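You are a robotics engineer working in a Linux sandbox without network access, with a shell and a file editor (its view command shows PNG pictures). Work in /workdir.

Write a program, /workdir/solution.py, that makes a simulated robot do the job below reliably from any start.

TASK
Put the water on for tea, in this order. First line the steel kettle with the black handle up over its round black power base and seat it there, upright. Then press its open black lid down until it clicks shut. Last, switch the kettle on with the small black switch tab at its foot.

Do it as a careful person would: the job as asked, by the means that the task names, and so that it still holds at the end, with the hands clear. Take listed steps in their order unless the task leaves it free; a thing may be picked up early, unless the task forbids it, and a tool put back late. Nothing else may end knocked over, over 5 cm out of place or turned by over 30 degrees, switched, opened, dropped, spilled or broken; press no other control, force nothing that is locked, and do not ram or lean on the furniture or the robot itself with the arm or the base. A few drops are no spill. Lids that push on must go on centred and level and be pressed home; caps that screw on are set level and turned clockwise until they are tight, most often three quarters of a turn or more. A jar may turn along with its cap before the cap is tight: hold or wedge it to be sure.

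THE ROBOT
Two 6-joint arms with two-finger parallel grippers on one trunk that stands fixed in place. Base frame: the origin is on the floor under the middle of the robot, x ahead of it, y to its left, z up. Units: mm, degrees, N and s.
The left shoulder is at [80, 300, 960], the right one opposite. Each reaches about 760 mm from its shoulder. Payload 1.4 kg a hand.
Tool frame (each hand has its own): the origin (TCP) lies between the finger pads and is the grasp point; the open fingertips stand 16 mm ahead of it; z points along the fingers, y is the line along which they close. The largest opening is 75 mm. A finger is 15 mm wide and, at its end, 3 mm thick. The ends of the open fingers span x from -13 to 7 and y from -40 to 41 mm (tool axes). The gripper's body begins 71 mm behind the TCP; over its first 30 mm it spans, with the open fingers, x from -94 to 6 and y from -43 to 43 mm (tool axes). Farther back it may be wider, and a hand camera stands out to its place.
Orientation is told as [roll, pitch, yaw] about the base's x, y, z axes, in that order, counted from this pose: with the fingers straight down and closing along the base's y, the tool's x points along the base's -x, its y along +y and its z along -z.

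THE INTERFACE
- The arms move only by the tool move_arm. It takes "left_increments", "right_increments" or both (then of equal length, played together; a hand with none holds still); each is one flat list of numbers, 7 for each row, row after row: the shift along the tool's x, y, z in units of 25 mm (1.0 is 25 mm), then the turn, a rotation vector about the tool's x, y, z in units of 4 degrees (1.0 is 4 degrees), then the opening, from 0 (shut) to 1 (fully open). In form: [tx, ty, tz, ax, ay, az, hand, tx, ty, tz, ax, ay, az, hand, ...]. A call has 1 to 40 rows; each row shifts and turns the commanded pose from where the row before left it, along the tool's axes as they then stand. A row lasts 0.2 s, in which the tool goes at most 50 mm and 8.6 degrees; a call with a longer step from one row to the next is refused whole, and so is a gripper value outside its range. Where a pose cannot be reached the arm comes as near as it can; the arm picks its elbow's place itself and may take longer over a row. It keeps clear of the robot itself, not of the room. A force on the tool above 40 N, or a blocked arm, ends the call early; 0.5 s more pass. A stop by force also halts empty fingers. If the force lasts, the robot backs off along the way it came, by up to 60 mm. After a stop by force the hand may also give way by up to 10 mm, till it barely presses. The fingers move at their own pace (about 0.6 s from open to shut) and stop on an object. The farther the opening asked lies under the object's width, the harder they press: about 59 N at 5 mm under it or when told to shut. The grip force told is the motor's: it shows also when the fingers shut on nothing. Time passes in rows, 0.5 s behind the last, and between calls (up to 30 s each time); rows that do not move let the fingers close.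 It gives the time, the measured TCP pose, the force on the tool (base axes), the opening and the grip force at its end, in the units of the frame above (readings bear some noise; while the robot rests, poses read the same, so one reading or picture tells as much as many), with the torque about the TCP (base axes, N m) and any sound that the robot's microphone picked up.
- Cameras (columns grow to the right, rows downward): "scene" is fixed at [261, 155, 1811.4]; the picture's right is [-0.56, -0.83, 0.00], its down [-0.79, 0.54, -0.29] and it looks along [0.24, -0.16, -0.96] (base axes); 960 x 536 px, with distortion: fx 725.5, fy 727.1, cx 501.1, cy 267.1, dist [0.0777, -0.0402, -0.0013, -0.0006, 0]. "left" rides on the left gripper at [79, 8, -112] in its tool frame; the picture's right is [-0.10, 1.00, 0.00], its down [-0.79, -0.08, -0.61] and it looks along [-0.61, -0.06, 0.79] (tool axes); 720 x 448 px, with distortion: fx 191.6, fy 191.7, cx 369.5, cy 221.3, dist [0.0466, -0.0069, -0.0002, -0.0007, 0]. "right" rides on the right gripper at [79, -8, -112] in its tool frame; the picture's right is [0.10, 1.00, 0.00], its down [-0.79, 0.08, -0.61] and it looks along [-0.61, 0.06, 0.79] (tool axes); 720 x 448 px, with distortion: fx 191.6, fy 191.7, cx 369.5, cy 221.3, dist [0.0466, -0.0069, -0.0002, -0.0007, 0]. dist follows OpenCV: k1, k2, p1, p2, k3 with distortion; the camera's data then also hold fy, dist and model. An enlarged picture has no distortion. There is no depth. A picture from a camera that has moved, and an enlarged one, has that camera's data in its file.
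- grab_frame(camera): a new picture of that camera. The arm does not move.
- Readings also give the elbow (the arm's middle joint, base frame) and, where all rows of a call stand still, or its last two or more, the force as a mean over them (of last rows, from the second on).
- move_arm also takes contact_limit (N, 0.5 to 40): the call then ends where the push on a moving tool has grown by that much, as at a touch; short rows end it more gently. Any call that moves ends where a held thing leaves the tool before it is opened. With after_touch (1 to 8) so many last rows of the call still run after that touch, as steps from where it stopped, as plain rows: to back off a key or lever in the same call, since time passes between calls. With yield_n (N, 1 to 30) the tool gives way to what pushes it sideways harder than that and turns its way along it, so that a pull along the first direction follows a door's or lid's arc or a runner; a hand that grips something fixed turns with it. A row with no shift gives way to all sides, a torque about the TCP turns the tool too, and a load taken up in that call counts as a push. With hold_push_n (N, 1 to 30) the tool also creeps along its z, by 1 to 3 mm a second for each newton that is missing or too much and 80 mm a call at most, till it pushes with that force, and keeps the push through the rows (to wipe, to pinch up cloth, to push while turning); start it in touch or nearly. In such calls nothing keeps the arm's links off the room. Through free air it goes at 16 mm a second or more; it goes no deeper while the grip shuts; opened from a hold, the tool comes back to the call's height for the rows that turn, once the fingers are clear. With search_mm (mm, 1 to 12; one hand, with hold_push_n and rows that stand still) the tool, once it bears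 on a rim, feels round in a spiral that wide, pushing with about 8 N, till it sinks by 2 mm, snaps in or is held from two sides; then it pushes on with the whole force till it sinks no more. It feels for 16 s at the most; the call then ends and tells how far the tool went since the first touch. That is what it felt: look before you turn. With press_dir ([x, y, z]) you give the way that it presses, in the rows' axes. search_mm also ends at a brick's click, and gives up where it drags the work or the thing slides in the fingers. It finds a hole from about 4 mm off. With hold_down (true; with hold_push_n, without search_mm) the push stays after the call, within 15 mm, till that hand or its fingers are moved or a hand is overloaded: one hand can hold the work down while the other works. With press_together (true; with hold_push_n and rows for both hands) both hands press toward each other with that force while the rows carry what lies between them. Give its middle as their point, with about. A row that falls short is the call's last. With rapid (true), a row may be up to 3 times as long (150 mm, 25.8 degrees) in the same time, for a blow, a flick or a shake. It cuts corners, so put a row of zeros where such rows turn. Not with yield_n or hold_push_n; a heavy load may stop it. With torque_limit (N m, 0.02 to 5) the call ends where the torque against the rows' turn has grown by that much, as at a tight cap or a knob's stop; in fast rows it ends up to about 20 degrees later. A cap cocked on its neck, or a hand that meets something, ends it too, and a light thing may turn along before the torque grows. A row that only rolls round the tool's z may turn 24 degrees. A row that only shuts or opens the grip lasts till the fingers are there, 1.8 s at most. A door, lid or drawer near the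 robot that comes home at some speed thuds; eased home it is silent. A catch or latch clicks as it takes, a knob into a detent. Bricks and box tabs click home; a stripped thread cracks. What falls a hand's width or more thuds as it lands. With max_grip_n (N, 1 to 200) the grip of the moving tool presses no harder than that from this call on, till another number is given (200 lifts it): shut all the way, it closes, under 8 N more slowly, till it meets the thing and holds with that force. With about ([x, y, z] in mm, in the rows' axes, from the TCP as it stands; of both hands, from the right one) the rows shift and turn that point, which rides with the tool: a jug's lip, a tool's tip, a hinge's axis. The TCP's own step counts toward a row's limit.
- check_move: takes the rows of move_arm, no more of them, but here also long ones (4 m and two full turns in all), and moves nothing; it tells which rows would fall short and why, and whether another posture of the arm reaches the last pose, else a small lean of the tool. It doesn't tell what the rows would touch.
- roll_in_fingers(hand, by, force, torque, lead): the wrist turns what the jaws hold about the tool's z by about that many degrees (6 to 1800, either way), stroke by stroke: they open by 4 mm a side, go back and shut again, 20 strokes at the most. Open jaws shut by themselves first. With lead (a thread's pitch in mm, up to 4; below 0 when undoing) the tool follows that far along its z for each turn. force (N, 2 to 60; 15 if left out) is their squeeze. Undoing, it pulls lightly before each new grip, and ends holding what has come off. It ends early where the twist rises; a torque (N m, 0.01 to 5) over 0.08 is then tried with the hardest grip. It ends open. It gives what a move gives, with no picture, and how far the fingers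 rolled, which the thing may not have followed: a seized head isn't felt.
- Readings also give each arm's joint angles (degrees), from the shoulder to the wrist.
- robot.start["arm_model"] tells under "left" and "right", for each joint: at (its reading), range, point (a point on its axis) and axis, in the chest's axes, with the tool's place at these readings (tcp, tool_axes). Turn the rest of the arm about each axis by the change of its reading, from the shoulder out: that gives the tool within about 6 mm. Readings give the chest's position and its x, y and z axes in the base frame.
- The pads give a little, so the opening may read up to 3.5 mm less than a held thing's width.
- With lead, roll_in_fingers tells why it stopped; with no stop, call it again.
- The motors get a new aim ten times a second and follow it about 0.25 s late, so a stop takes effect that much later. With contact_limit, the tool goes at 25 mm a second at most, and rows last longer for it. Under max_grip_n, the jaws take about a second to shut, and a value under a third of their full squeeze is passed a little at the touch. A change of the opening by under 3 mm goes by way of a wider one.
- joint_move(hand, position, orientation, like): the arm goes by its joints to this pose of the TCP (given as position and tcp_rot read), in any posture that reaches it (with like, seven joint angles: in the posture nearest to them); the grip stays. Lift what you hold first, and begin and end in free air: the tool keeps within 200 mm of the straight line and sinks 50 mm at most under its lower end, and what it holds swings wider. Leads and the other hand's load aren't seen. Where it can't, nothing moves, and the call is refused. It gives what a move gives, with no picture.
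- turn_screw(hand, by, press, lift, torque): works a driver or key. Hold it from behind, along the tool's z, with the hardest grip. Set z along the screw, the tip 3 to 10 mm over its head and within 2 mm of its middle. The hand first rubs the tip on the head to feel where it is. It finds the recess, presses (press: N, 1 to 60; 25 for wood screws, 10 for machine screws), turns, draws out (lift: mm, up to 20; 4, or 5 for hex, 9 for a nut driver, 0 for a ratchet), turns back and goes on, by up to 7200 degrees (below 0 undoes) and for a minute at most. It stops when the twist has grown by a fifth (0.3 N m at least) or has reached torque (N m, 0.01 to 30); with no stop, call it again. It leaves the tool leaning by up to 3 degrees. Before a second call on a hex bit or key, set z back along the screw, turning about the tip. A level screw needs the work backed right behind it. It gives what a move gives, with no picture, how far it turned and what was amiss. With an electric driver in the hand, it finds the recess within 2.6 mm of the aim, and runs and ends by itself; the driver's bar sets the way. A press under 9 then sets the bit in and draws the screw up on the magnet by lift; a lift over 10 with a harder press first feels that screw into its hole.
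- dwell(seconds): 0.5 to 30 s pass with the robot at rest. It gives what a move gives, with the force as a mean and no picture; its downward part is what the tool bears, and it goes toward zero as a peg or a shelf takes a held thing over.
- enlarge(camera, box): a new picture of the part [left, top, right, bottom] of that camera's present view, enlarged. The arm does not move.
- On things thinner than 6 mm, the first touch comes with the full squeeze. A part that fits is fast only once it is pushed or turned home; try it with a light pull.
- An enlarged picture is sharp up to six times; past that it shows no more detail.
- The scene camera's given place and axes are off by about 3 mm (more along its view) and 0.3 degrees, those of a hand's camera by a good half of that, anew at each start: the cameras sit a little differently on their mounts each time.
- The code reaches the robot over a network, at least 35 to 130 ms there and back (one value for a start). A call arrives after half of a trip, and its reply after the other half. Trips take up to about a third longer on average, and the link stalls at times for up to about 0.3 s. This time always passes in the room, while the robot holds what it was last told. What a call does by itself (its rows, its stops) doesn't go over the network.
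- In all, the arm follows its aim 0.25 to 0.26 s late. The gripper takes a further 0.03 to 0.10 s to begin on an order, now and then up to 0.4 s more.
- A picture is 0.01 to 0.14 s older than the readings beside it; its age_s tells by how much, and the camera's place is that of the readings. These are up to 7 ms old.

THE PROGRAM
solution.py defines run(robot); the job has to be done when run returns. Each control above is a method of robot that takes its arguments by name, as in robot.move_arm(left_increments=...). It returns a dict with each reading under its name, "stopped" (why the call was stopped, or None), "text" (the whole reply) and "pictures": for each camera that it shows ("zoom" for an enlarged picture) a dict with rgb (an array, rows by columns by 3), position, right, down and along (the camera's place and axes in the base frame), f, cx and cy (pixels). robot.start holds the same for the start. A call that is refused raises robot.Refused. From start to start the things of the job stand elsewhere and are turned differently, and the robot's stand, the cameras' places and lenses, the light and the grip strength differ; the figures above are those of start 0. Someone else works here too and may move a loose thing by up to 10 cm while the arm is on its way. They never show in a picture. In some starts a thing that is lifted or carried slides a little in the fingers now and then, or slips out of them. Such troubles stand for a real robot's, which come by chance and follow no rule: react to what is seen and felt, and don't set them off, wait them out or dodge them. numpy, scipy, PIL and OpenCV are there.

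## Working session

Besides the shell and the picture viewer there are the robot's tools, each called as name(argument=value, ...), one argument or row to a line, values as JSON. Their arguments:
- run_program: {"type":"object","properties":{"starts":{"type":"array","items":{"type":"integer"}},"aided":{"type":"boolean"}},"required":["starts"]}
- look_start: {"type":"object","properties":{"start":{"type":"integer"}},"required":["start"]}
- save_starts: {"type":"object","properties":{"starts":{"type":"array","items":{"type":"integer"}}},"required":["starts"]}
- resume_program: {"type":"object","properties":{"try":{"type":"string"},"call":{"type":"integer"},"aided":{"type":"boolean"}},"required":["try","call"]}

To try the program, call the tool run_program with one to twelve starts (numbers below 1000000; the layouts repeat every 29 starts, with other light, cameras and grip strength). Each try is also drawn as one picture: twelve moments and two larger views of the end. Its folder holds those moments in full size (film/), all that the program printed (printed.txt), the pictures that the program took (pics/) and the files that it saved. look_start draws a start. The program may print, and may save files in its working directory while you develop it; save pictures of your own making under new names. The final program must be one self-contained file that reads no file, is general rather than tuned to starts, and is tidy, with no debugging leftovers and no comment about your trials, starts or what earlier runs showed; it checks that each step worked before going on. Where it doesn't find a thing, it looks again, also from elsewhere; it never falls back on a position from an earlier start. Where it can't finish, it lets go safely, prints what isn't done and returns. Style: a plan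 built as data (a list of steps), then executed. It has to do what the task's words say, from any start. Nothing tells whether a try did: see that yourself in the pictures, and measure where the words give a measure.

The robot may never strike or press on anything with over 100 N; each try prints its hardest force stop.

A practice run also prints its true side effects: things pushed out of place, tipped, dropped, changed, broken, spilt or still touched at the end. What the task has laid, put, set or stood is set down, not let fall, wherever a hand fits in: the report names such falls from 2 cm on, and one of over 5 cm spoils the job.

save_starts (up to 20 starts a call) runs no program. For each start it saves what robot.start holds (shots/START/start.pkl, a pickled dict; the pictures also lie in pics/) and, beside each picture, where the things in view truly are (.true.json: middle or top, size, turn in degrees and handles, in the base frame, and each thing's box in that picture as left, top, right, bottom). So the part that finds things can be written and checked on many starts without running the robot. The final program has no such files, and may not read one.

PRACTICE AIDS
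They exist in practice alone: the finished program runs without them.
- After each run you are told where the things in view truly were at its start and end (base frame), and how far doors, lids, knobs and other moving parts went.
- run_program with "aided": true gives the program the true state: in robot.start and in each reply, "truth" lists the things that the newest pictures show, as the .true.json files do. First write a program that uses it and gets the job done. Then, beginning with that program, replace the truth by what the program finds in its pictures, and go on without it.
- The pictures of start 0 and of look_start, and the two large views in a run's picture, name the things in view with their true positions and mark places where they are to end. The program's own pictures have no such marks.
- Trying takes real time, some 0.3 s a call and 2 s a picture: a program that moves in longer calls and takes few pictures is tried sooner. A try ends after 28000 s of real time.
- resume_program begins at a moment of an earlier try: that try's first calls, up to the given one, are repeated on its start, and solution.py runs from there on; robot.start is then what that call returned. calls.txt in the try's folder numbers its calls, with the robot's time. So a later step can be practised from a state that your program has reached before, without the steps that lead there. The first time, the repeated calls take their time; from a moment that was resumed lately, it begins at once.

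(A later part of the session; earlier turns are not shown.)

View /workdir/view/seated.png

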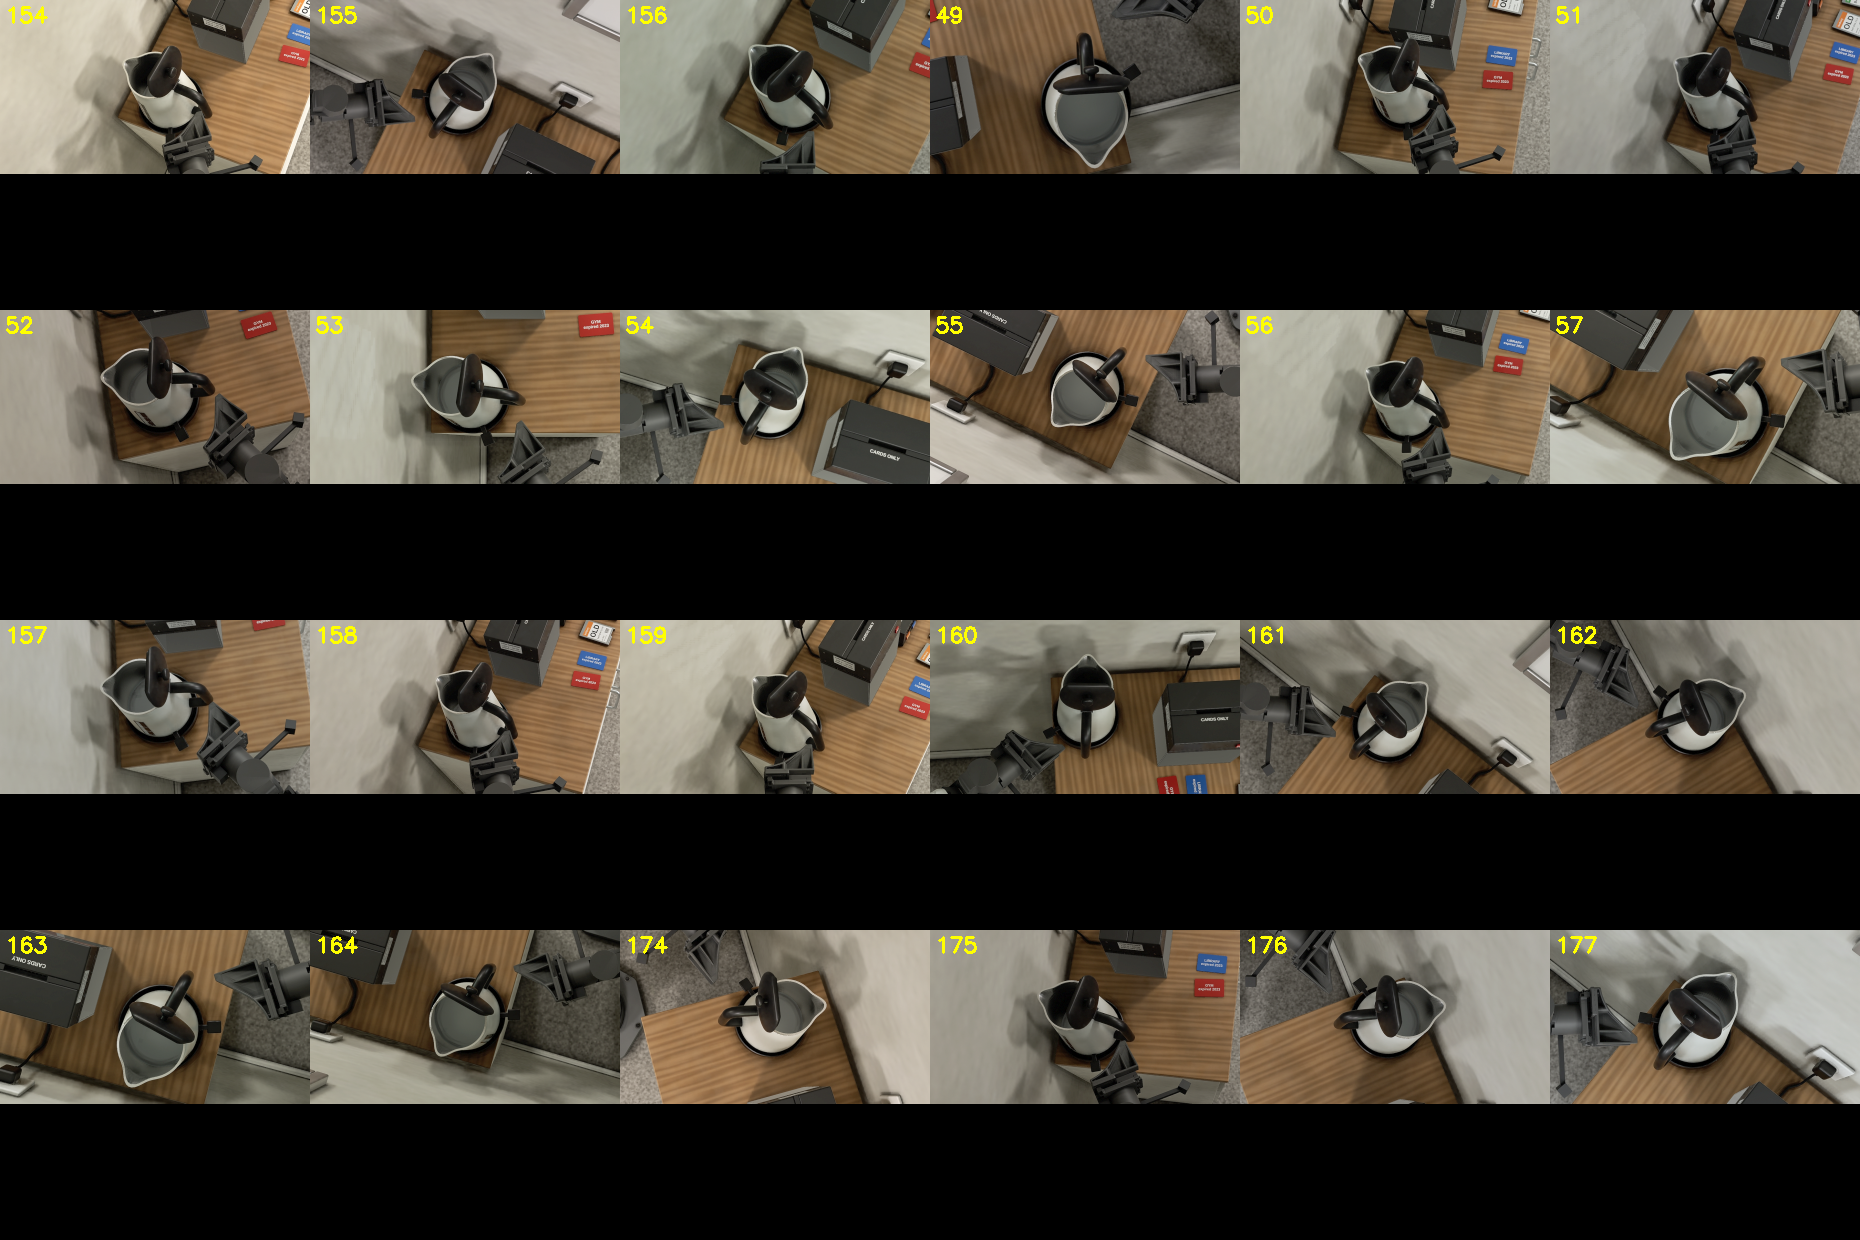

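View /workdir/runs/067_start174/film.png

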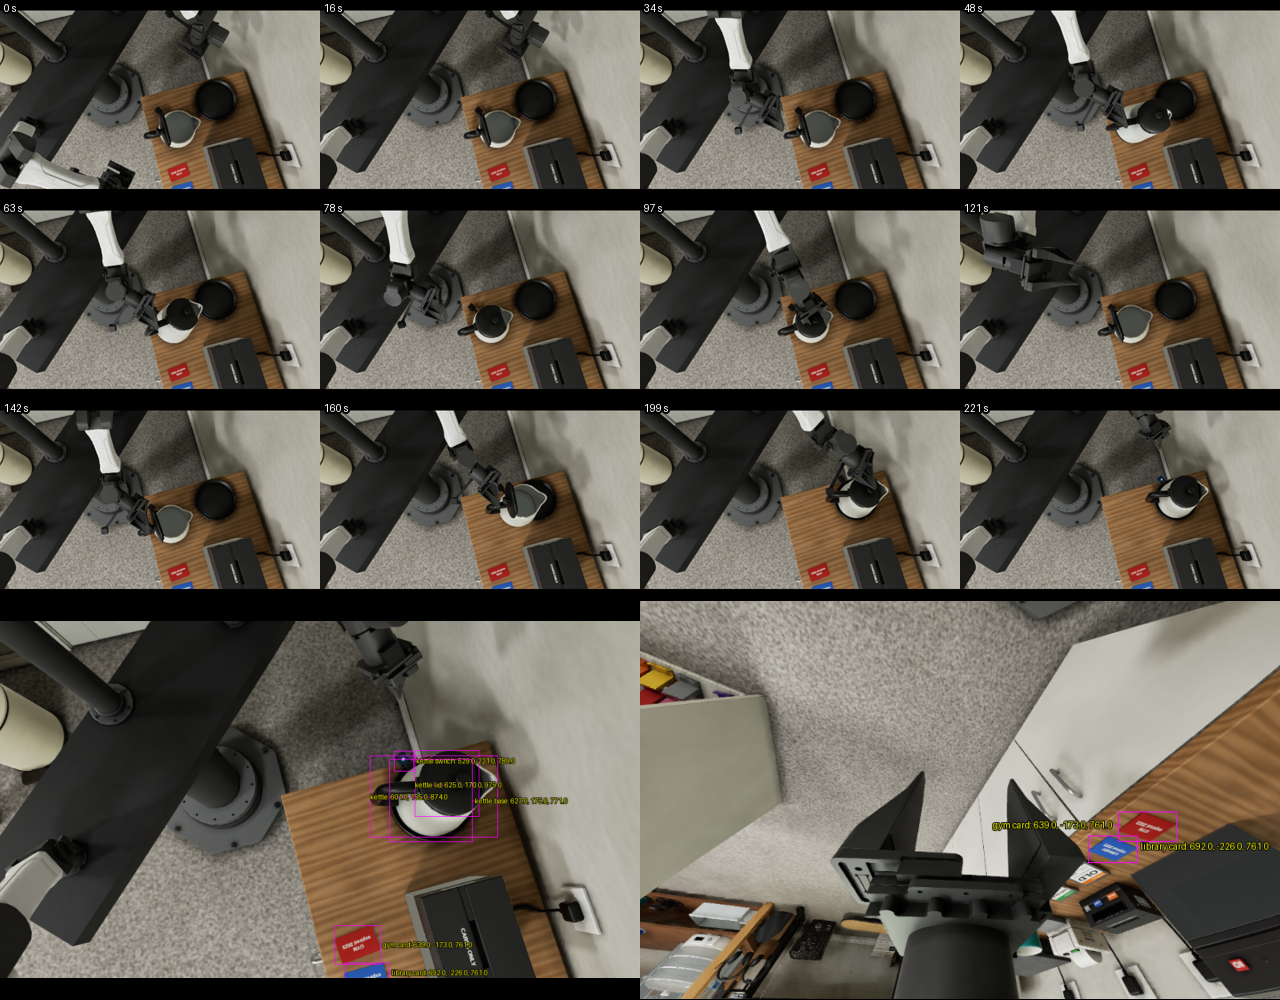

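run_program(
  starts=[178,179,180,181,182,82,84,189,192,203,113,142],
)

```text
start 178: the program ran to its end; ended at 114 s after 118 calls; force stops 0; side effects: none; picture: runs/068_start178/film.png
truly, at the start (base frame, mm): kettle middle [486.0, -35.0, 858.0], turned -167.0 degrees; kettle base top [706.0, 142.0, 777.0], turned 51.0 degrees; kettle lid middle [465.0, -41.0, 1016.0], turned to 81.8 degrees (shut 0.0, open 82.0); kettle switch middle [440.0, 53.0, 782.0], turned to 0.0 degrees (shut 0.0, open 14.0); gym card middle [651.0, -162.0, 761.0], turned -130.0 degrees; library card middle [704.0, -215.0, 761.0], turned -135.0 degrees; kettle base middle [706.0, 142.0, 771.0], turned 141.0 degrees; old drive middle [764.0, -354.0, 765.0], turned -50.0 degrees; card shredder power button middle [787.0, -217.0, 930.0], slid to -0.0 (shut 0.0, open 2.0); card shredder middle [799.0, -120.0, 860.0], turned -45.0 degrees
truly, at the end (base frame, mm): kettle middle [680.0, 125.0, 874.0], turned -148.0 degrees; kettle lid middle [704.0, 139.0, 975.0], turned to -0.0 degrees (shut 0.0, open 82.0); kettle switch middle [609.0, 193.0, 789.0], turned to 14.0 degrees (shut 0.0, open 14.0); kettle base middle [706.0, 142.0, 771.0], turned 141.0 degrees; gym card middle [651.0, -162.0, 761.0], turned -130.0 degrees; old drive middle [764.0, -354.0, 765.0], turned -50.0 degrees; library card middle [704.0, -215.0, 761.0], turned -135.0 degrees; card shredder middle [799.0, -120.0, 860.0], turned -45.0 degrees
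truly, parts that move: kettle lid turns from 0 (shut) to 82 (open) degrees: 81.8 at the start, -0 to 81.9 on the way, -0 at the end; kettle switch turns from 0 (shut) to 14 (open) degrees: 0 at the start, 0 to 14 on the way, 14 at the end; card shredder power button slides from 0 (shut) to 2 (open) mm: -0 at the start, -0 to -0 on the way, -0 at the end
The kettle is on its base, shut and switched on.

start 179: the program ran to its end; ended at 119 s after 127 calls; force stops 0; side effects: none; picture: runs/068_start179/film.png
truly, at the start (base frame, mm): kettle middle [587.0, 16.0, 858.0], turned -138.0 degrees; kettle base top [720.0, 215.0, 777.0], turned -139.0 degrees; kettle lid middle [571.0, 1.0, 1016.0], turned to 81.8 degrees (shut 0.0, open 82.0); kettle switch middle [504.0, 72.0, 782.0], turned to 0.0 degrees (shut 0.0, open 14.0); kettle base middle [720.0, 215.0, 771.0], turned -49.0 degrees; gym card middle [701.0, -112.0, 761.0], turned -130.0 degrees; library card middle [754.0, -165.0, 761.0], turned -135.0 degrees
truly, at the end (base frame, mm): kettle middle [694.0, 195.0, 874.0], turned -141.0 degrees; kettle lid middle [717.0, 212.0, 975.0], turned to -0.0 degrees (shut 0.0, open 82.0); kettle switch middle [616.0, 255.0, 789.0], turned to 14.0 degrees (shut 0.0, open 14.0); kettle base middle [720.0, 215.0, 771.0], turned -49.0 degrees
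truly, parts that move: kettle lid turns from 0 (shut) to 82 (open) degrees: 81.8 at the start, -0 to 81.9 on the way, -0 at the end; kettle switch turns from 0 (shut) to 14 (open) degrees: 0 at the start, 0 to 14 on the way, 14 at the end; card shredder power button slides from 0 (shut) to 2 (open) mm: -0 at the start, -0 to -0 on the way, -0 at the end
The kettle is on its base, shut and switched on.

start 180: the program ran to its end; ended at 173 s after 192 calls; force stops 0; side effects: none; picture: runs/068_start180/film.png
truly, at the start (base frame, mm): kettle middle [509.0, -57.0, 858.0], turned -135.0 degrees; kettle base top [727.0, 113.0, 777.0], turned -133.0 degrees; kettle lid middle [494.0, -73.0, 1016.0], turned to 81.8 degrees (shut 0.0, open 82.0); kettle switch middle [424.0, -6.0, 782.0], turned to 0.0 degrees (shut 0.0, open 14.0); gym card middle [626.0, -187.0, 761.0], turned -130.0 degrees; library card middle [680.0, -240.0, 761.0], turned -135.0 degrees; old drive middle [764.0, -354.0, 765.0], turned -50.0 degrees; kettle base middle [727.0, 113.0, 771.0], turned -43.0 degrees; card shredder power button middle [787.0, -217.0, 930.0], slid to -0.0 (shut 0.0, open 2.0); card shredder middle [799.0, -120.0, 860.0], turned -45.0 degrees
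truly, at the end (base frame, mm): kettle middle [699.0, 98.0, 874.0], turned -149.0 degrees; kettle lid middle [723.0, 112.0, 975.0], turned to -0.0 degrees (shut 0.0, open 82.0); kettle switch middle [630.0, 168.0, 788.0], turned to 14.0 degrees (shut 0.0, open 14.0); kettle base middle [727.0, 113.0, 771.0], turned -43.0 degrees; gym card middle [626.0, -187.0, 761.0], turned -130.0 degrees; library card middle [680.0, -240.0, 761.0], turned -135.0 degrees; card shredder middle [799.0, -120.0, 860.0], turned -45.0 degrees; old drive middle [764.0, -354.0, 765.0], turned -50.0 degrees; card shredder plug middle [946.0, 27.0, 890.0], turned -45.0 degrees
truly, parts that move: kettle lid turns from 0 (shut) to 82 (open) degrees: 81.8 at the start, -0 to 82 on the way, -0 at the end; kettle switch turns from 0 (shut) to 14 (open) degrees: 0 at the start, 0 to 14 on the way, 14 at the end; card shredder power button slides from 0 (shut) to 2 (open) mm: -0 at the start, -0 to -0 on the way, -0 at the end
While trying to seat the kettle on its base: the kettle has slid in the fingers.
The kettle is on its base, shut and switched on.

start 181: the program ran to its end; ended at 122 s after 117 calls; force stops 0; side effects: none; picture: runs/068_start181/film.png
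truly, at the start (base frame, mm): kettle middle [512.0, -93.0, 858.0], turned 141.0 degrees; kettle base top [704.0, 52.0, 777.0], turned 111.0 degrees; kettle lid middle [495.0, -79.0, 1016.0], turned to 81.8 degrees (shut 0.0, open 82.0); kettle switch middle [554.0, -2.0, 782.0], turned to 0.0 degrees (shut 0.0, open 14.0); gym card middle [622.0, -226.0, 761.0], turned -130.0 degrees; library card middle [675.0, -279.0, 761.0], turned -135.0 degrees; kettle base middle [704.0, 52.0, 771.0], turned -159.0 degrees; old drive middle [799.0, -389.0, 765.0], turned -50.0 degrees
truly, at the end (base frame, mm): kettle middle [676.0, 37.0, 874.0], turned -155.0 degrees; kettle base top [704.0, 52.0, 777.0], turned 111.0 degrees; kettle lid middle [701.0, 48.0, 975.0], turned to -0.0 degrees (shut 0.0, open 82.0); kettle switch middle [615.0, 114.0, 789.0], turned to 14.0 degrees (shut 0.0, open 14.0); kettle base middle [704.0, 52.0, 771.0], turned -159.0 degrees; gym card middle [622.0, -226.0, 761.0], turned -130.0 degrees; library card middle [675.0, -279.0, 761.0], turned -135.0 degrees; card shredder middle [834.0, -156.0, 860.0], turned -45.0 degrees
truly, parts that move: kettle lid turns from 0 (shut) to 82 (open) degrees: 81.8 at the start, -0 to 82 on the way, -0 at the end; kettle switch turns from 0 (shut) to 14 (open) degrees: 0 at the start, 0 to 14 on the way, 14 at the end; card shredder power button slides from 0 (shut) to 2 (open) mm: -0 at the start, -0 to -0 on the way, -0 at the end
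The kettle is on its base, shut and switched on.

start 182: the program ran to its end; ended at 272 s after 250 calls; force stops 0; side effects: none; picture: runs/068_start182/film.png
truly, at the start (base frame, mm): kettle middle [555.0, -76.0, 858.0], turned -135.0 degrees; kettle base top [723.0, 160.0, 777.0], turned 48.0 degrees; kettle lid middle [540.0, -92.0, 1016.0], turned to 81.8 degrees (shut 0.0, open 82.0); kettle switch middle [469.0, -25.0, 782.0], turned to 0.0 degrees (shut 0.0, open 14.0); gym card middle [672.0, -206.0, 761.0], turned -130.0 degrees; library card middle [725.0, -259.0, 761.0], turned -135.0 degrees; kettle base middle [723.0, 160.0, 771.0], turned 138.0 degrees; card shredder power button middle [822.0, -182.0, 930.0], slid to -0.0 (shut 0.0, open 2.0)
truly, at the end (base frame, mm): kettle middle [694.0, 142.0, 874.0], turned -146.0 degrees; kettle lid middle [718.0, 157.0, 975.0], turned to -0.0 degrees (shut 0.0, open 82.0); kettle switch middle [622.0, 208.0, 789.0], turned to 14.0 degrees (shut 0.0, open 14.0); kettle base middle [723.0, 160.0, 771.0], turned 138.0 degrees; gym card middle [672.0, -206.0, 761.0], turned -130.0 degrees; library card middle [725.0, -259.0, 761.0], turned -135.0 degrees; card shredder middle [834.0, -85.0, 860.0], turned -45.0 degrees
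truly, parts that move: kettle lid turns from 0 (shut) to 82 (open) degrees: 81.8 at the start, -0 to 82 on the way, -0 at the end; kettle switch turns from 0 (shut) to 14 (open) degrees: 0 at the start, 0 to 14 on the way, 14 at the end; card shredder power button slides from 0 (shut) to 2 (open) mm: -0 at the start, -0 to -0 on the way, -0 at the end; drive dock erase button slides from 0 (shut) to 2 (open) mm: -0 at the start, -0 to -0 on the way, -0 at the end
While trying to seat the kettle on its base: the lid has fallen shut.
The kettle is on its base, shut and switched on.

start 82: the program ran to its end; ended at 1730 s after 454 calls; force stops 0; side effects: kettle tipped; spilled 235 ml or g; kettle was dropped, not set down; something was spilt; picture: runs/068_start82/film.png
truly, at the start (base frame, mm): kettle middle [595.0, 11.0, 858.0], turned -164.0 degrees; kettle base top [769.0, 191.0, 777.0], turned 42.0 degrees; kettle lid middle [574.0, 5.0, 1016.0], turned to 81.8 degrees (shut 0.0, open 82.0); kettle switch middle [545.0, 97.0, 782.0], turned to 0.0 degrees (shut 0.0, open 14.0); gym card middle [683.0, -146.0, 761.0], turned -130.0 degrees; library card middle [736.0, -199.0, 761.0], turned -135.0 degrees; kettle base middle [769.0, 191.0, 771.0], turned 132.0 degrees
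truly, at the end (base frame, mm): kettle middle [505.0, 398.0, 56.0], turned -52.0 degrees; kettle base top [769.0, 191.0, 777.0], turned 42.0 degrees; kettle lid middle [565.0, 484.0, 57.0], turned to -0.0 degrees (shut 0.0, open 82.0); kettle switch middle [495.0, 307.0, 141.0], turned to -0.0 degrees (shut 0.0, open 14.0)
truly, parts that move: kettle lid turns from 0 (shut) to 82 (open) degrees: 81.8 at the start, -0 to 82 on the way, -0 at the end; kettle switch turns from 0 (shut) to 14 (open) degrees: 0 at the start, 0 to 0 on the way, -0 at the end; card shredder power button slides from 0 (shut) to 2 (open) mm: -0 at the start, -0 to -0 on the way, -0 at the end
While trying to seat the kettle on its base: the hand does not see the kettle where it was.
While trying to seat the kettle on its base: the hand does not see the kettle where it was.
While trying to seat the kettle on its base: the kettle is out of reach.
While trying to seat the kettle on its base: the kettle is out of reach.
While trying to seat the kettle on its base: the kettle is out of reach.
While trying to seat the kettle on its base: the base was not found.
While trying to seat the kettle on its base: the kettle is out of reach.
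While trying to seat the kettle on its base: the kettle is out of reach.
While trying to seat the kettle on its base: the kettle is out of reach.
While trying to seat the kettle on its base: the kettle is out of reach.
Not done: seat the kettle on its base; press the lid shut; switch the kettle on; take the hand clear.

start 84: the program ran to its end; ended at 142 s after 122 calls; force stops 0; side effects: none; picture: runs/068_start84/film.png
truly, at the start (base frame, mm): kettle middle [596.0, -109.0, 858.0], turned 133.0 degrees; kettle base top [735.0, 88.0, 777.0], turned -67.0 degrees; kettle lid middle [581.0, -93.0, 1016.0], turned to 81.8 degrees (shut 0.0, open 82.0); kettle switch middle [651.0, -26.0, 782.0], turned to 0.0 degrees (shut 0.0, open 14.0); gym card middle [709.0, -242.0, 761.0], turned -130.0 degrees; library card middle [762.0, -295.0, 761.0], turned -135.0 degrees; kettle base middle [735.0, 88.0, 771.0], turned 23.0 degrees
truly, at the end (base frame, mm): kettle middle [706.0, 69.0, 874.0], turned -152.0 degrees; kettle lid middle [731.0, 82.0, 975.0], turned to -0.0 degrees (shut 0.0, open 82.0); kettle switch middle [640.0, 143.0, 789.0], turned to 14.0 degrees (shut 0.0, open 14.0); kettle base middle [735.0, 88.0, 771.0], turned 23.0 degrees; gym card middle [709.0, -242.0, 761.0], turned -130.0 degrees; card shredder middle [870.0, -120.0, 860.0], turned -45.0 degrees
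truly, parts that move: kettle lid turns from 0 (shut) to 82 (open) degrees: 81.8 at the start, -0 to 81.9 on the way, -0 at the end; kettle switch turns from 0 (shut) to 14 (open) degrees: 0 at the start, 0 to 14 on the way, 14 at the end; card shredder power button slides from 0 (shut) to 2 (open) mm: -0 at the start, -0 to -0 on the way, -0 at the end
The kettle is on its base, shut and switched on.

start 189: the program ran to its end; ended at 166 s after 172 calls; force stops 0; side effects: none; picture: runs/068_start189/film.png
truly, at the start (base frame, mm): kettle middle [517.0, 24.0, 858.0], turned 131.0 degrees; kettle base top [683.0, 240.0, 777.0], turned -122.0 degrees; kettle lid middle [502.0, 40.0, 1016.0], turned to 81.8 degrees (shut 0.0, open 82.0); kettle switch middle [574.0, 105.0, 782.0], turned to 0.0 degrees (shut 0.0, open 14.0); kettle base middle [683.0, 240.0, 771.0], turned -32.0 degrees; gym card middle [677.0, -65.0, 761.0], turned -130.0 degrees; library card middle [730.0, -118.0, 761.0], turned -135.0 degrees; old drive middle [799.0, -247.0, 765.0], turned -50.0 degrees
truly, at the end (base frame, mm): kettle middle [658.0, 219.0, 874.0], turned -140.0 degrees; kettle base top [683.0, 240.0, 777.0], turned -122.0 degrees; kettle lid middle [679.0, 237.0, 975.0], turned to -0.0 degrees (shut 0.0, open 82.0); kettle switch middle [578.0, 277.0, 789.0], turned to 14.0 degrees (shut 0.0, open 14.0); kettle base middle [683.0, 240.0, 771.0], turned -32.0 degrees
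truly, parts that move: kettle lid turns from 0 (shut) to 82 (open) degrees: 81.8 at the start, -0 to 81.9 on the way, -0 at the end; kettle switch turns from 0 (shut) to 14 (open) degrees: 0 at the start, 0 to 14 on the way, 14 at the end; card shredder power button slides from 0 (shut) to 2 (open) mm: -0 at the start, -0 to -0 on the way, -0 at the end
The kettle is on its base, shut and switched on.

start 192: the program ran to its end; ended at 283 s after 213 calls; force stops 0; side effects: none; picture: runs/068_start192/film.png
truly, at the start (base frame, mm): kettle middle [519.0, -54.0, 858.0], turned 130.0 degrees; kettle base top [701.0, 134.0, 777.0], turned 137.0 degrees; kettle lid middle [505.0, -38.0, 1016.0], turned to 81.8 degrees (shut 0.0, open 82.0); kettle switch middle [578.0, 26.0, 782.0], turned to 0.0 degrees (shut 0.0, open 14.0); gym card middle [664.0, -197.0, 761.0], turned -130.0 degrees; library card middle [717.0, -250.0, 761.0], turned -135.0 degrees; kettle base middle [701.0, 134.0, 771.0], turned -134.0 degrees; old drive middle [799.0, -318.0, 765.0], turned -50.0 degrees; card shredder power button middle [822.0, -182.0, 930.0], slid to -0.0 (shut 0.0, open 2.0)
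truly, at the end (base frame, mm): kettle middle [674.0, 117.0, 874.0], turned -149.0 degrees; kettle base top [701.0, 134.0, 777.0], turned 136.0 degrees; kettle lid middle [698.0, 131.0, 975.0], turned to -0.0 degrees (shut 0.0, open 82.0); kettle switch middle [605.0, 187.0, 789.0], turned to 14.0 degrees (shut 0.0, open 14.0); kettle base middle [701.0, 134.0, 771.0], turned -134.0 degrees; gym card middle [664.0, -197.0, 761.0], turned -130.0 degrees; library card middle [717.0, -250.0, 761.0], turned -135.0 degrees; card shredder middle [834.0, -85.0, 860.0], turned -45.0 degrees
truly, parts that move: kettle lid turns from 0 (shut) to 82 (open) degrees: 81.8 at the start, -0 to 82 on the way, -0 at the end; kettle switch turns from 0 (shut) to 14 (open) degrees: 0 at the start, 0 to 14 on the way, 14 at the end; card shredder power button slides from 0 (shut) to 2 (open) mm: -0 at the start, -0 to -0 on the way, -0 at the end
While trying to seat the kettle on its base: the kettle has slid in the fingers.
The kettle is on its base, shut and switched on.

start 203: the program ran to its end; ended at 119 s after 108 calls; force stops 0; side effects: none; picture: runs/068_start203/film.png
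truly, at the start (base frame, mm): kettle middle [522.0, -43.0, 858.0], turned -135.0 degrees; kettle base top [627.0, 175.0, 777.0], turned -145.0 degrees; kettle lid middle [507.0, -58.0, 1016.0], turned to 81.8 degrees (shut 0.0, open 82.0); kettle switch middle [436.0, 9.0, 782.0], turned to 0.0 degrees (shut 0.0, open 14.0); kettle base middle [627.0, 175.0, 771.0], turned -55.0 degrees; gym card middle [639.0, -173.0, 761.0], turned -130.0 degrees; library card middle [692.0, -226.0, 761.0], turned -135.0 degrees; card shredder power button middle [787.0, -146.0, 930.0], slid to -0.0 (shut 0.0, open 2.0)
truly, at the end (base frame, mm): kettle middle [602.0, 155.0, 874.0], turned -146.0 degrees; kettle lid middle [626.0, 170.0, 975.0], turned to -0.0 degrees (shut 0.0, open 82.0); kettle switch middle [530.0, 222.0, 789.0], turned to 14.0 degrees (shut 0.0, open 14.0); kettle base middle [627.0, 175.0, 771.0], turned -55.0 degrees; gym card middle [639.0, -173.0, 761.0], turned -130.0 degrees; library card middle [692.0, -226.0, 761.0], turned -135.0 degrees
truly, parts that move: kettle lid turns from 0 (shut) to 82 (open) degrees: 81.8 at the start, -0 to 82 on the way, -0 at the end; kettle switch turns from 0 (shut) to 14 (open) degrees: 0 at the start, 0 to 14 on the way, 14 at the end; card shredder power button slides from 0 (shut) to 2 (open) mm: -0 at the start, -0 to -0 on the way, -0 at the end; drive dock erase button slides from 0 (shut) to 2 (open) mm: -0 at the start, -0 to -0 on the way, -0 at the end
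The kettle is on its base, shut and switched on.

start 113: the program ran to its end; ended at 144 s after 128 calls; force stops 0; side effects: none; picture: runs/068_start113/film.png
truly, at the start (base frame, mm): kettle middle [596.0, -109.0, 858.0], turned 133.0 degrees; kettle base top [735.0, 88.0, 777.0], turned -67.0 degrees; kettle lid middle [581.0, -93.0, 1016.0], turned to 81.8 degrees (shut 0.0, open 82.0); kettle switch middle [651.0, -26.0, 782.0], turned to 0.0 degrees (shut 0.0, open 14.0); gym card middle [709.0, -242.0, 761.0], turned -130.0 degrees; library card middle [762.0, -295.0, 761.0], turned -135.0 degrees; kettle base middle [735.0, 88.0, 771.0], turned 23.0 degrees
truly, at the end (base frame, mm): kettle middle [707.0, 71.0, 874.0], turned -152.0 degrees; kettle base top [735.0, 88.0, 777.0], turned -67.0 degrees; kettle lid middle [732.0, 84.0, 975.0], turned to -0.0 degrees (shut 0.0, open 82.0); kettle switch middle [642.0, 145.0, 789.0], turned to 14.0 degrees (shut 0.0, open 14.0); kettle base middle [735.0, 88.0, 771.0], turned 23.0 degrees; gym card middle [709.0, -242.0, 761.0], turned -130.0 degrees
truly, parts that move: kettle lid turns from 0 (shut) to 82 (open) degrees: 81.8 at the start, -0 to 82 on the way, -0 at the end; kettle switch turns from 0 (shut) to 14 (open) degrees: 0 at the start, 0 to 14 on the way, 14 at the end; card shredder power button slides from 0 (shut) to 2 (open) mm: -0 at the start, -0 to -0 on the way, -0 at the end
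The kettle is on its base, shut and switched on.

start 142: the program ran to its end; ended at 169 s after 139 calls; force stops 0; side effects: none; picture: runs/068_start142/film.png
truly, at the start (base frame, mm): kettle middle [596.0, -109.0, 858.0], turned 133.0 degrees; kettle base top [735.0, 88.0, 777.0], turned -67.0 degrees; kettle lid middle [581.0, -93.0, 1016.0], turned to 81.8 degrees (shut 0.0, open 82.0); kettle switch middle [651.0, -26.0, 782.0], turned to 0.0 degrees (shut 0.0, open 14.0); gym card middle [709.0, -242.0, 761.0], turned -130.0 degrees; library card middle [762.0, -295.0, 761.0], turned -135.0 degrees; kettle base middle [735.0, 88.0, 771.0], turned 23.0 degrees
truly, at the end (base frame, mm): kettle middle [708.0, 72.0, 874.0], turned -152.0 degrees; kettle base top [735.0, 88.0, 777.0], turned -67.0 degrees; kettle lid middle [733.0, 84.0, 975.0], turned to -0.0 degrees (shut 0.0, open 82.0); kettle switch middle [642.0, 145.0, 789.0], turned to 14.0 degrees (shut 0.0, open 14.0); kettle base middle [735.0, 88.0, 771.0], turned 23.0 degrees; gym card middle [709.0, -242.0, 761.0], turned -130.0 degrees
truly, parts that move: kettle lid turns from 0 (shut) to 82 (open) degrees: 81.8 at the start, -0 to 81.9 on the way, -0 at the end; kettle switch turns from 0 (shut) to 14 (open) degrees: 0 at the start, 0 to 14 on the way, 14 at the end; card shredder power button slides from 0 (shut) to 2 (open) mm: -0 at the start, -0 to -0 on the way, -0 at the end
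The kettle is on its base, shut and switched on.
```

```bash
cd /workdir; sed -n 1,130p runs/068_start82/calls.txt | awk '{printf "%s:%s:%s ", $1,$2,substr($4,1,5)} END {print ""}'; ls runs/068_start82/pics | grep png | head -70 | tr '\n' ' '
```

```text
1:1.1:joint 2:1.2:grab_ 3:16.4:enlar 4:16.9:grab_ 5:21.9:joint 6:22.9:joint 7:23.8:joint 8:24.8:joint 9:25.7:joint 10:26.6:joint 11:26.7:grab_ 12:32.9:joint 13:33.8:joint 14:35.6:move_ 15:35.6:grab_ 16:37.0:move_ 17:37.1:grab_ 18:38.5:move_ 19:38.6:grab_ 20:40.2:move_ 21:41.0:move_ 22:41.8:move_ 23:41.8:grab_ 24:44.0:move_ 25:44.1:grab_ 26:44.4:grab_ 27:49.2:joint 28:50.1:joint 29:50.9:joint 30:51.0:grab_ 31:51.4:enlar 32:52.9:joint 33:52.9:grab_ 34:57.8:grab_ 35:61.9:enlar 36:64.6:grab_ 37:65.0:enlar 38:66.1:joint 39:66.2:grab_ 40:66.5:enlar 41:67.6:joint 42:67.7:grab_ 43:68.0:enlar 44:71.6:joint 45:71.6:grab_ 46:72.0:enlar 47:73.1:joint 48:73.2:grab_ 49:73.5:enlar 50:74.5:joint 51:74.6:grab_ 52:74.9:enlar 53:76.2:joint 54:76.2:grab_ 55:76.5:enlar 56:77.7:joint 57:77.7:grab_ 58:78.0:enlar 59:79.1:joint 60:79.2:grab_ 61:83.4:enlar 62:84.5:joint 63:85.3:joint 64:86.1:joint 65:86.9:joint 66:88.4:move_ 67:88.6:enlar 68:89.7:joint 69:90.5:joint 70:91.3:joint 71:92.2:joint 72:93.0:joint 73:93.8:joint 74:94.6:joint 75:95.4:joint 76:96.3:joint 77:97.6:joint 78:98.9:joint 79:100.2:joint 80:101.5:joint 81:102.8:joint 82:103.6:joint 83:104.4:joint 84:105.2:move_ 85:106.9:move_ 86:107.0:grab_ 87:109.7:move_ 88:110.7:move_ 89:111.4:move_ 90:113.0:move_ 91:113.0:grab_ 92:114.2:joint 93:114.2:grab_ 94:116.5:move_ 95:117.5:joint 96:118.4:joint 97:119.4:joint 98:120.3:joint 99:121.2:joint 100:122.2:joint 101:122.3:grab_ 102:124.6:move_ 103:125.4:move_ 104:126.2:move_ 105:126.2:grab_ 106:134.6:move_ 107:135.4:move_ 108:136.1:move_ 109:139.1:move_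 110:140.7:move_ 111:142.2:move_ 112:143.8:move_ 113:145.4:move_ 114:147.0:move_ 115:148.5:move_ 116:150.3:move_ 117:151.7:move_ 118:151.7:grab_ 119:157.7:joint 120:158.6:joint 121:159.6:joint 122:160.5:joint 123:161.4:joint 124:162.3:joint 125:163.3:joint 126:163.3:grab_ 127:168.4:joint 128:170.2:move_ 129:170.2:grab_ 130:171.9:move_ 
000_left.png 000_right.png 000_scene.png 002_scene.png 003_zoom.png 005_scene.png 013_scene.png 018_left.png 020_left.png 023_left.png 027_left.png 030_left.png 031_scene.png 036_left.png 037_zoom.png 039_left.png 040_left.png 042_zoom.png 043_left.png 045_zoom.png 047_left.png 048_zoom.png 050_left.png 051_zoom.png 054_left.png 055_zoom.png 057_left.png 058_zoom.png 060_left.png 061_zoom.png 063_left.png 064_zoom.png 067_left.png 068_zoom.png 070_left.png 071_zoom.png 078_zoom.png 101_left.png 107_scene.png 109_scene.png 118_left.png 122_left.png 138_scene.png 147_scene.png 150_left.png 154_left.png 156_left.png 158_left.png 160_left.png 161_scene.png 165_left.png 166_zoom.png 169_left.png 170_left.png 171_zoom.png 172_left.png 174_zoom.png 176_left.png 177_zoom.png 179_left.png 180_zoom.png 182_left.png 183_zoom.png 185_left.png 186_zoom.png 188_left.png 189_zoom.png 192_left.png 193_zoom.png 195_left.png 
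```

View /workdir/runs/068_start82/film.png

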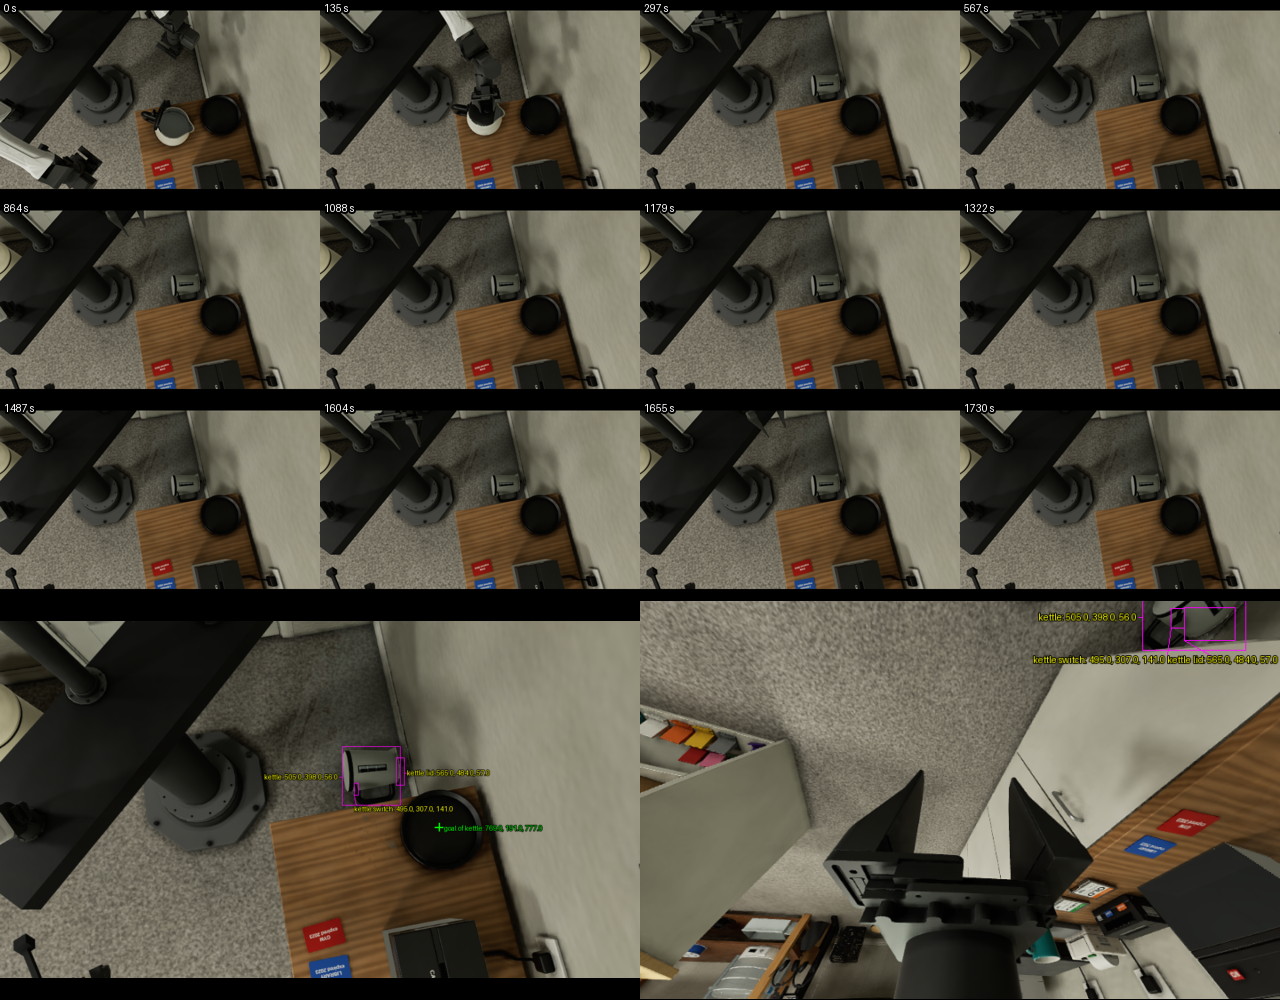

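```bash
cd /workdir; ls runs/068_start82/pics | tr '\n' ' ' | cut -c1-6000; echo; cat runs/068_start82/printed.txt | head -60; wc -l dev/prog.py
```

```text
000_left.json 000_left.png 000_right.json 000_right.png 000_scene.json 000_scene.png 002_scene.json 002_scene.png 003_zoom.json 003_zoom.png 005_scene.json 005_scene.png 013_scene.json 013_scene.png 018_left.json 018_left.png 020_left.json 020_left.png 023_left.json 023_left.png 027_left.json 027_left.png 030_left.json 030_left.png 031_scene.json 031_scene.png 036_left.json 036_left.png 037_zoom.json 037_zoom.png 039_left.json 039_left.png 040_left.json 040_left.png 042_zoom.json 042_zoom.png 043_left.json 043_left.png 045_zoom.json 045_zoom.png 047_left.json 047_left.png 048_zoom.json 048_zoom.png 050_left.json 050_left.png 051_zoom.json 051_zoom.png 054_left.json 054_left.png 055_zoom.json 055_zoom.png 057_left.json 057_left.png 058_zoom.json 058_zoom.png 060_left.json 060_left.png 061_zoom.json 061_zoom.png 063_left.json 063_left.png 064_zoom.json 064_zoom.png 067_left.json 067_left.png 068_zoom.json 068_zoom.png 070_left.json 070_left.png 071_zoom.json 071_zoom.png 078_zoom.json 078_zoom.png 101_left.json 101_left.png 107_scene.json 107_scene.png 109_scene.json 109_scene.png 118_left.json 118_left.png 122_left.json 122_left.png 138_scene.json 138_scene.png 147_scene.json 147_scene.png 150_left.json 150_left.png 154_left.json 154_left.png 156_left.json 156_left.png 158_left.json 158_left.png 160_left.json 160_left.png 161_scene.json 161_scene.png 165_left.json 165_left.png 166_zoom.json 166_zoom.png 169_left.json 169_left.png 170_left.json 170_left.png 171_zoom.json 171_zoom.png 172_left.json 172_left.png 174_zoom.json 174_zoom.png 176_left.json 176_left.png 177_zoom.json 177_zoom.png 179_left.json 179_left.png 180_zoom.json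 180_zoom.png 182_left.json 182_left.png 183_zoom.json 183_zoom.png 185_left.json 185_left.png 186_zoom.json 186_zoom.png 188_left.json 188_left.png 189_zoom.json 189_zoom.png 192_left.json 192_left.png 193_zoom.json 193_zoom.png 195_left.json 195_left.png 196_zoom.json 196_zoom.png 199_left.json 199_left.png 200_zoom.json 200_zoom.png 206_zoom.json 206_zoom.png 229_left.json 229_left.png 233_scene.json 233_scene.png 241_scene.json 241_scene.png 246_scene.json 246_scene.png 251_left.json 251_left.png 255_left.json 255_left.png 257_scene.json 257_scene.png 261_scene.json 261_scene.png 266_scene.json 266_scene.png 271_left.json 271_left.png 275_scene.json 275_scene.png 278_scene.json 278_scene.png 282_scene.json 282_scene.png 286_left.json 286_left.png 290_left.json 290_left.png 292_scene.json 292_scene.png 295_scene.json 295_scene.png 299_scene.json 299_scene.png 303_left.json 303_left.png 307_scene.json 307_scene.png 310_scene.json 310_scene.png 314_scene.json 314_scene.png 318_left.json 318_left.png 321_scene.json 321_scene.png 324_scene.json 324_scene.png 328_scene.json 328_scene.png 332_left.json 332_left.png 336_scene.json 336_scene.png 339_scene.json 339_scene.png 343_scene.json 343_scene.png 347_left.json 347_left.png 349_scene.json 349_scene.png 352_scene.json 352_scene.png 356_scene.json 356_scene.png 360_left.json 360_left.png 363_left.json 363_left.png 367_scene.json 367_scene.png 370_scene.json 370_scene.png 374_scene.json 374_scene.png 378_left.json 378_left.png 380_scene.json 380_scene.png 383_scene.json 383_scene.png 387_scene.json 387_scene.png 391_left.json 391_left.png 394_scene.json 394_scene.png 397_scene.json 397_scene.png 401_scene.json 401_scene.png 405_left.json 405_left.png 407_scene.json 407_scene.png 410_scene.json 410_scene.png 414_scene.json 414_scene.png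 418_left.json 418_left.png 421_scene.json 421_scene.png 424_scene.json 424_scene.png 428_scene.json 428_scene.png 432_left.json 432_left.png 435_left.json 435_left.png 437_scene.json 437_scene.png 440_scene.json 440_scene.png 444_scene.json 444_scene.png 448_left.json 448_left.png 451_scene.json 451_scene.png 454_scene.json 454_scene.png 458_scene.json 458_scene.png 462_left.json 462_left.png 464_scene.json 464_scene.png 467_scene.json 467_scene.png 471_scene.json 471_scene.png 475_left.json 475_left.png 478_scene.json 478_scene.png 481_scene.json 481_scene.png 485_scene.json 485_scene.png 489_left.json 489_left.png 492_left.json 492_left.png 

While trying to seat the kettle on its base: the hand does not see the kettle where it was.
While trying to seat the kettle on its base: the hand does not see the kettle where it was.
While trying to seat the kettle on its base: the kettle is out of reach.
While trying to seat the kettle on its base: the kettle is out of reach.
While trying to seat the kettle on its base: the kettle is out of reach.
While trying to seat the kettle on its base: the base was not found.
While trying to seat the kettle on its base: the kettle is out of reach.
While trying to seat the kettle on its base: the kettle is out of reach.
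While trying to seat the kettle on its base: the kettle is out of reach.
While trying to seat the kettle on its base: the kettle is out of reach.
Not done: seat the kettle on its base; press the lid shut; switch the kettle on; take the hand clear.
1256 dev/prog.py
```

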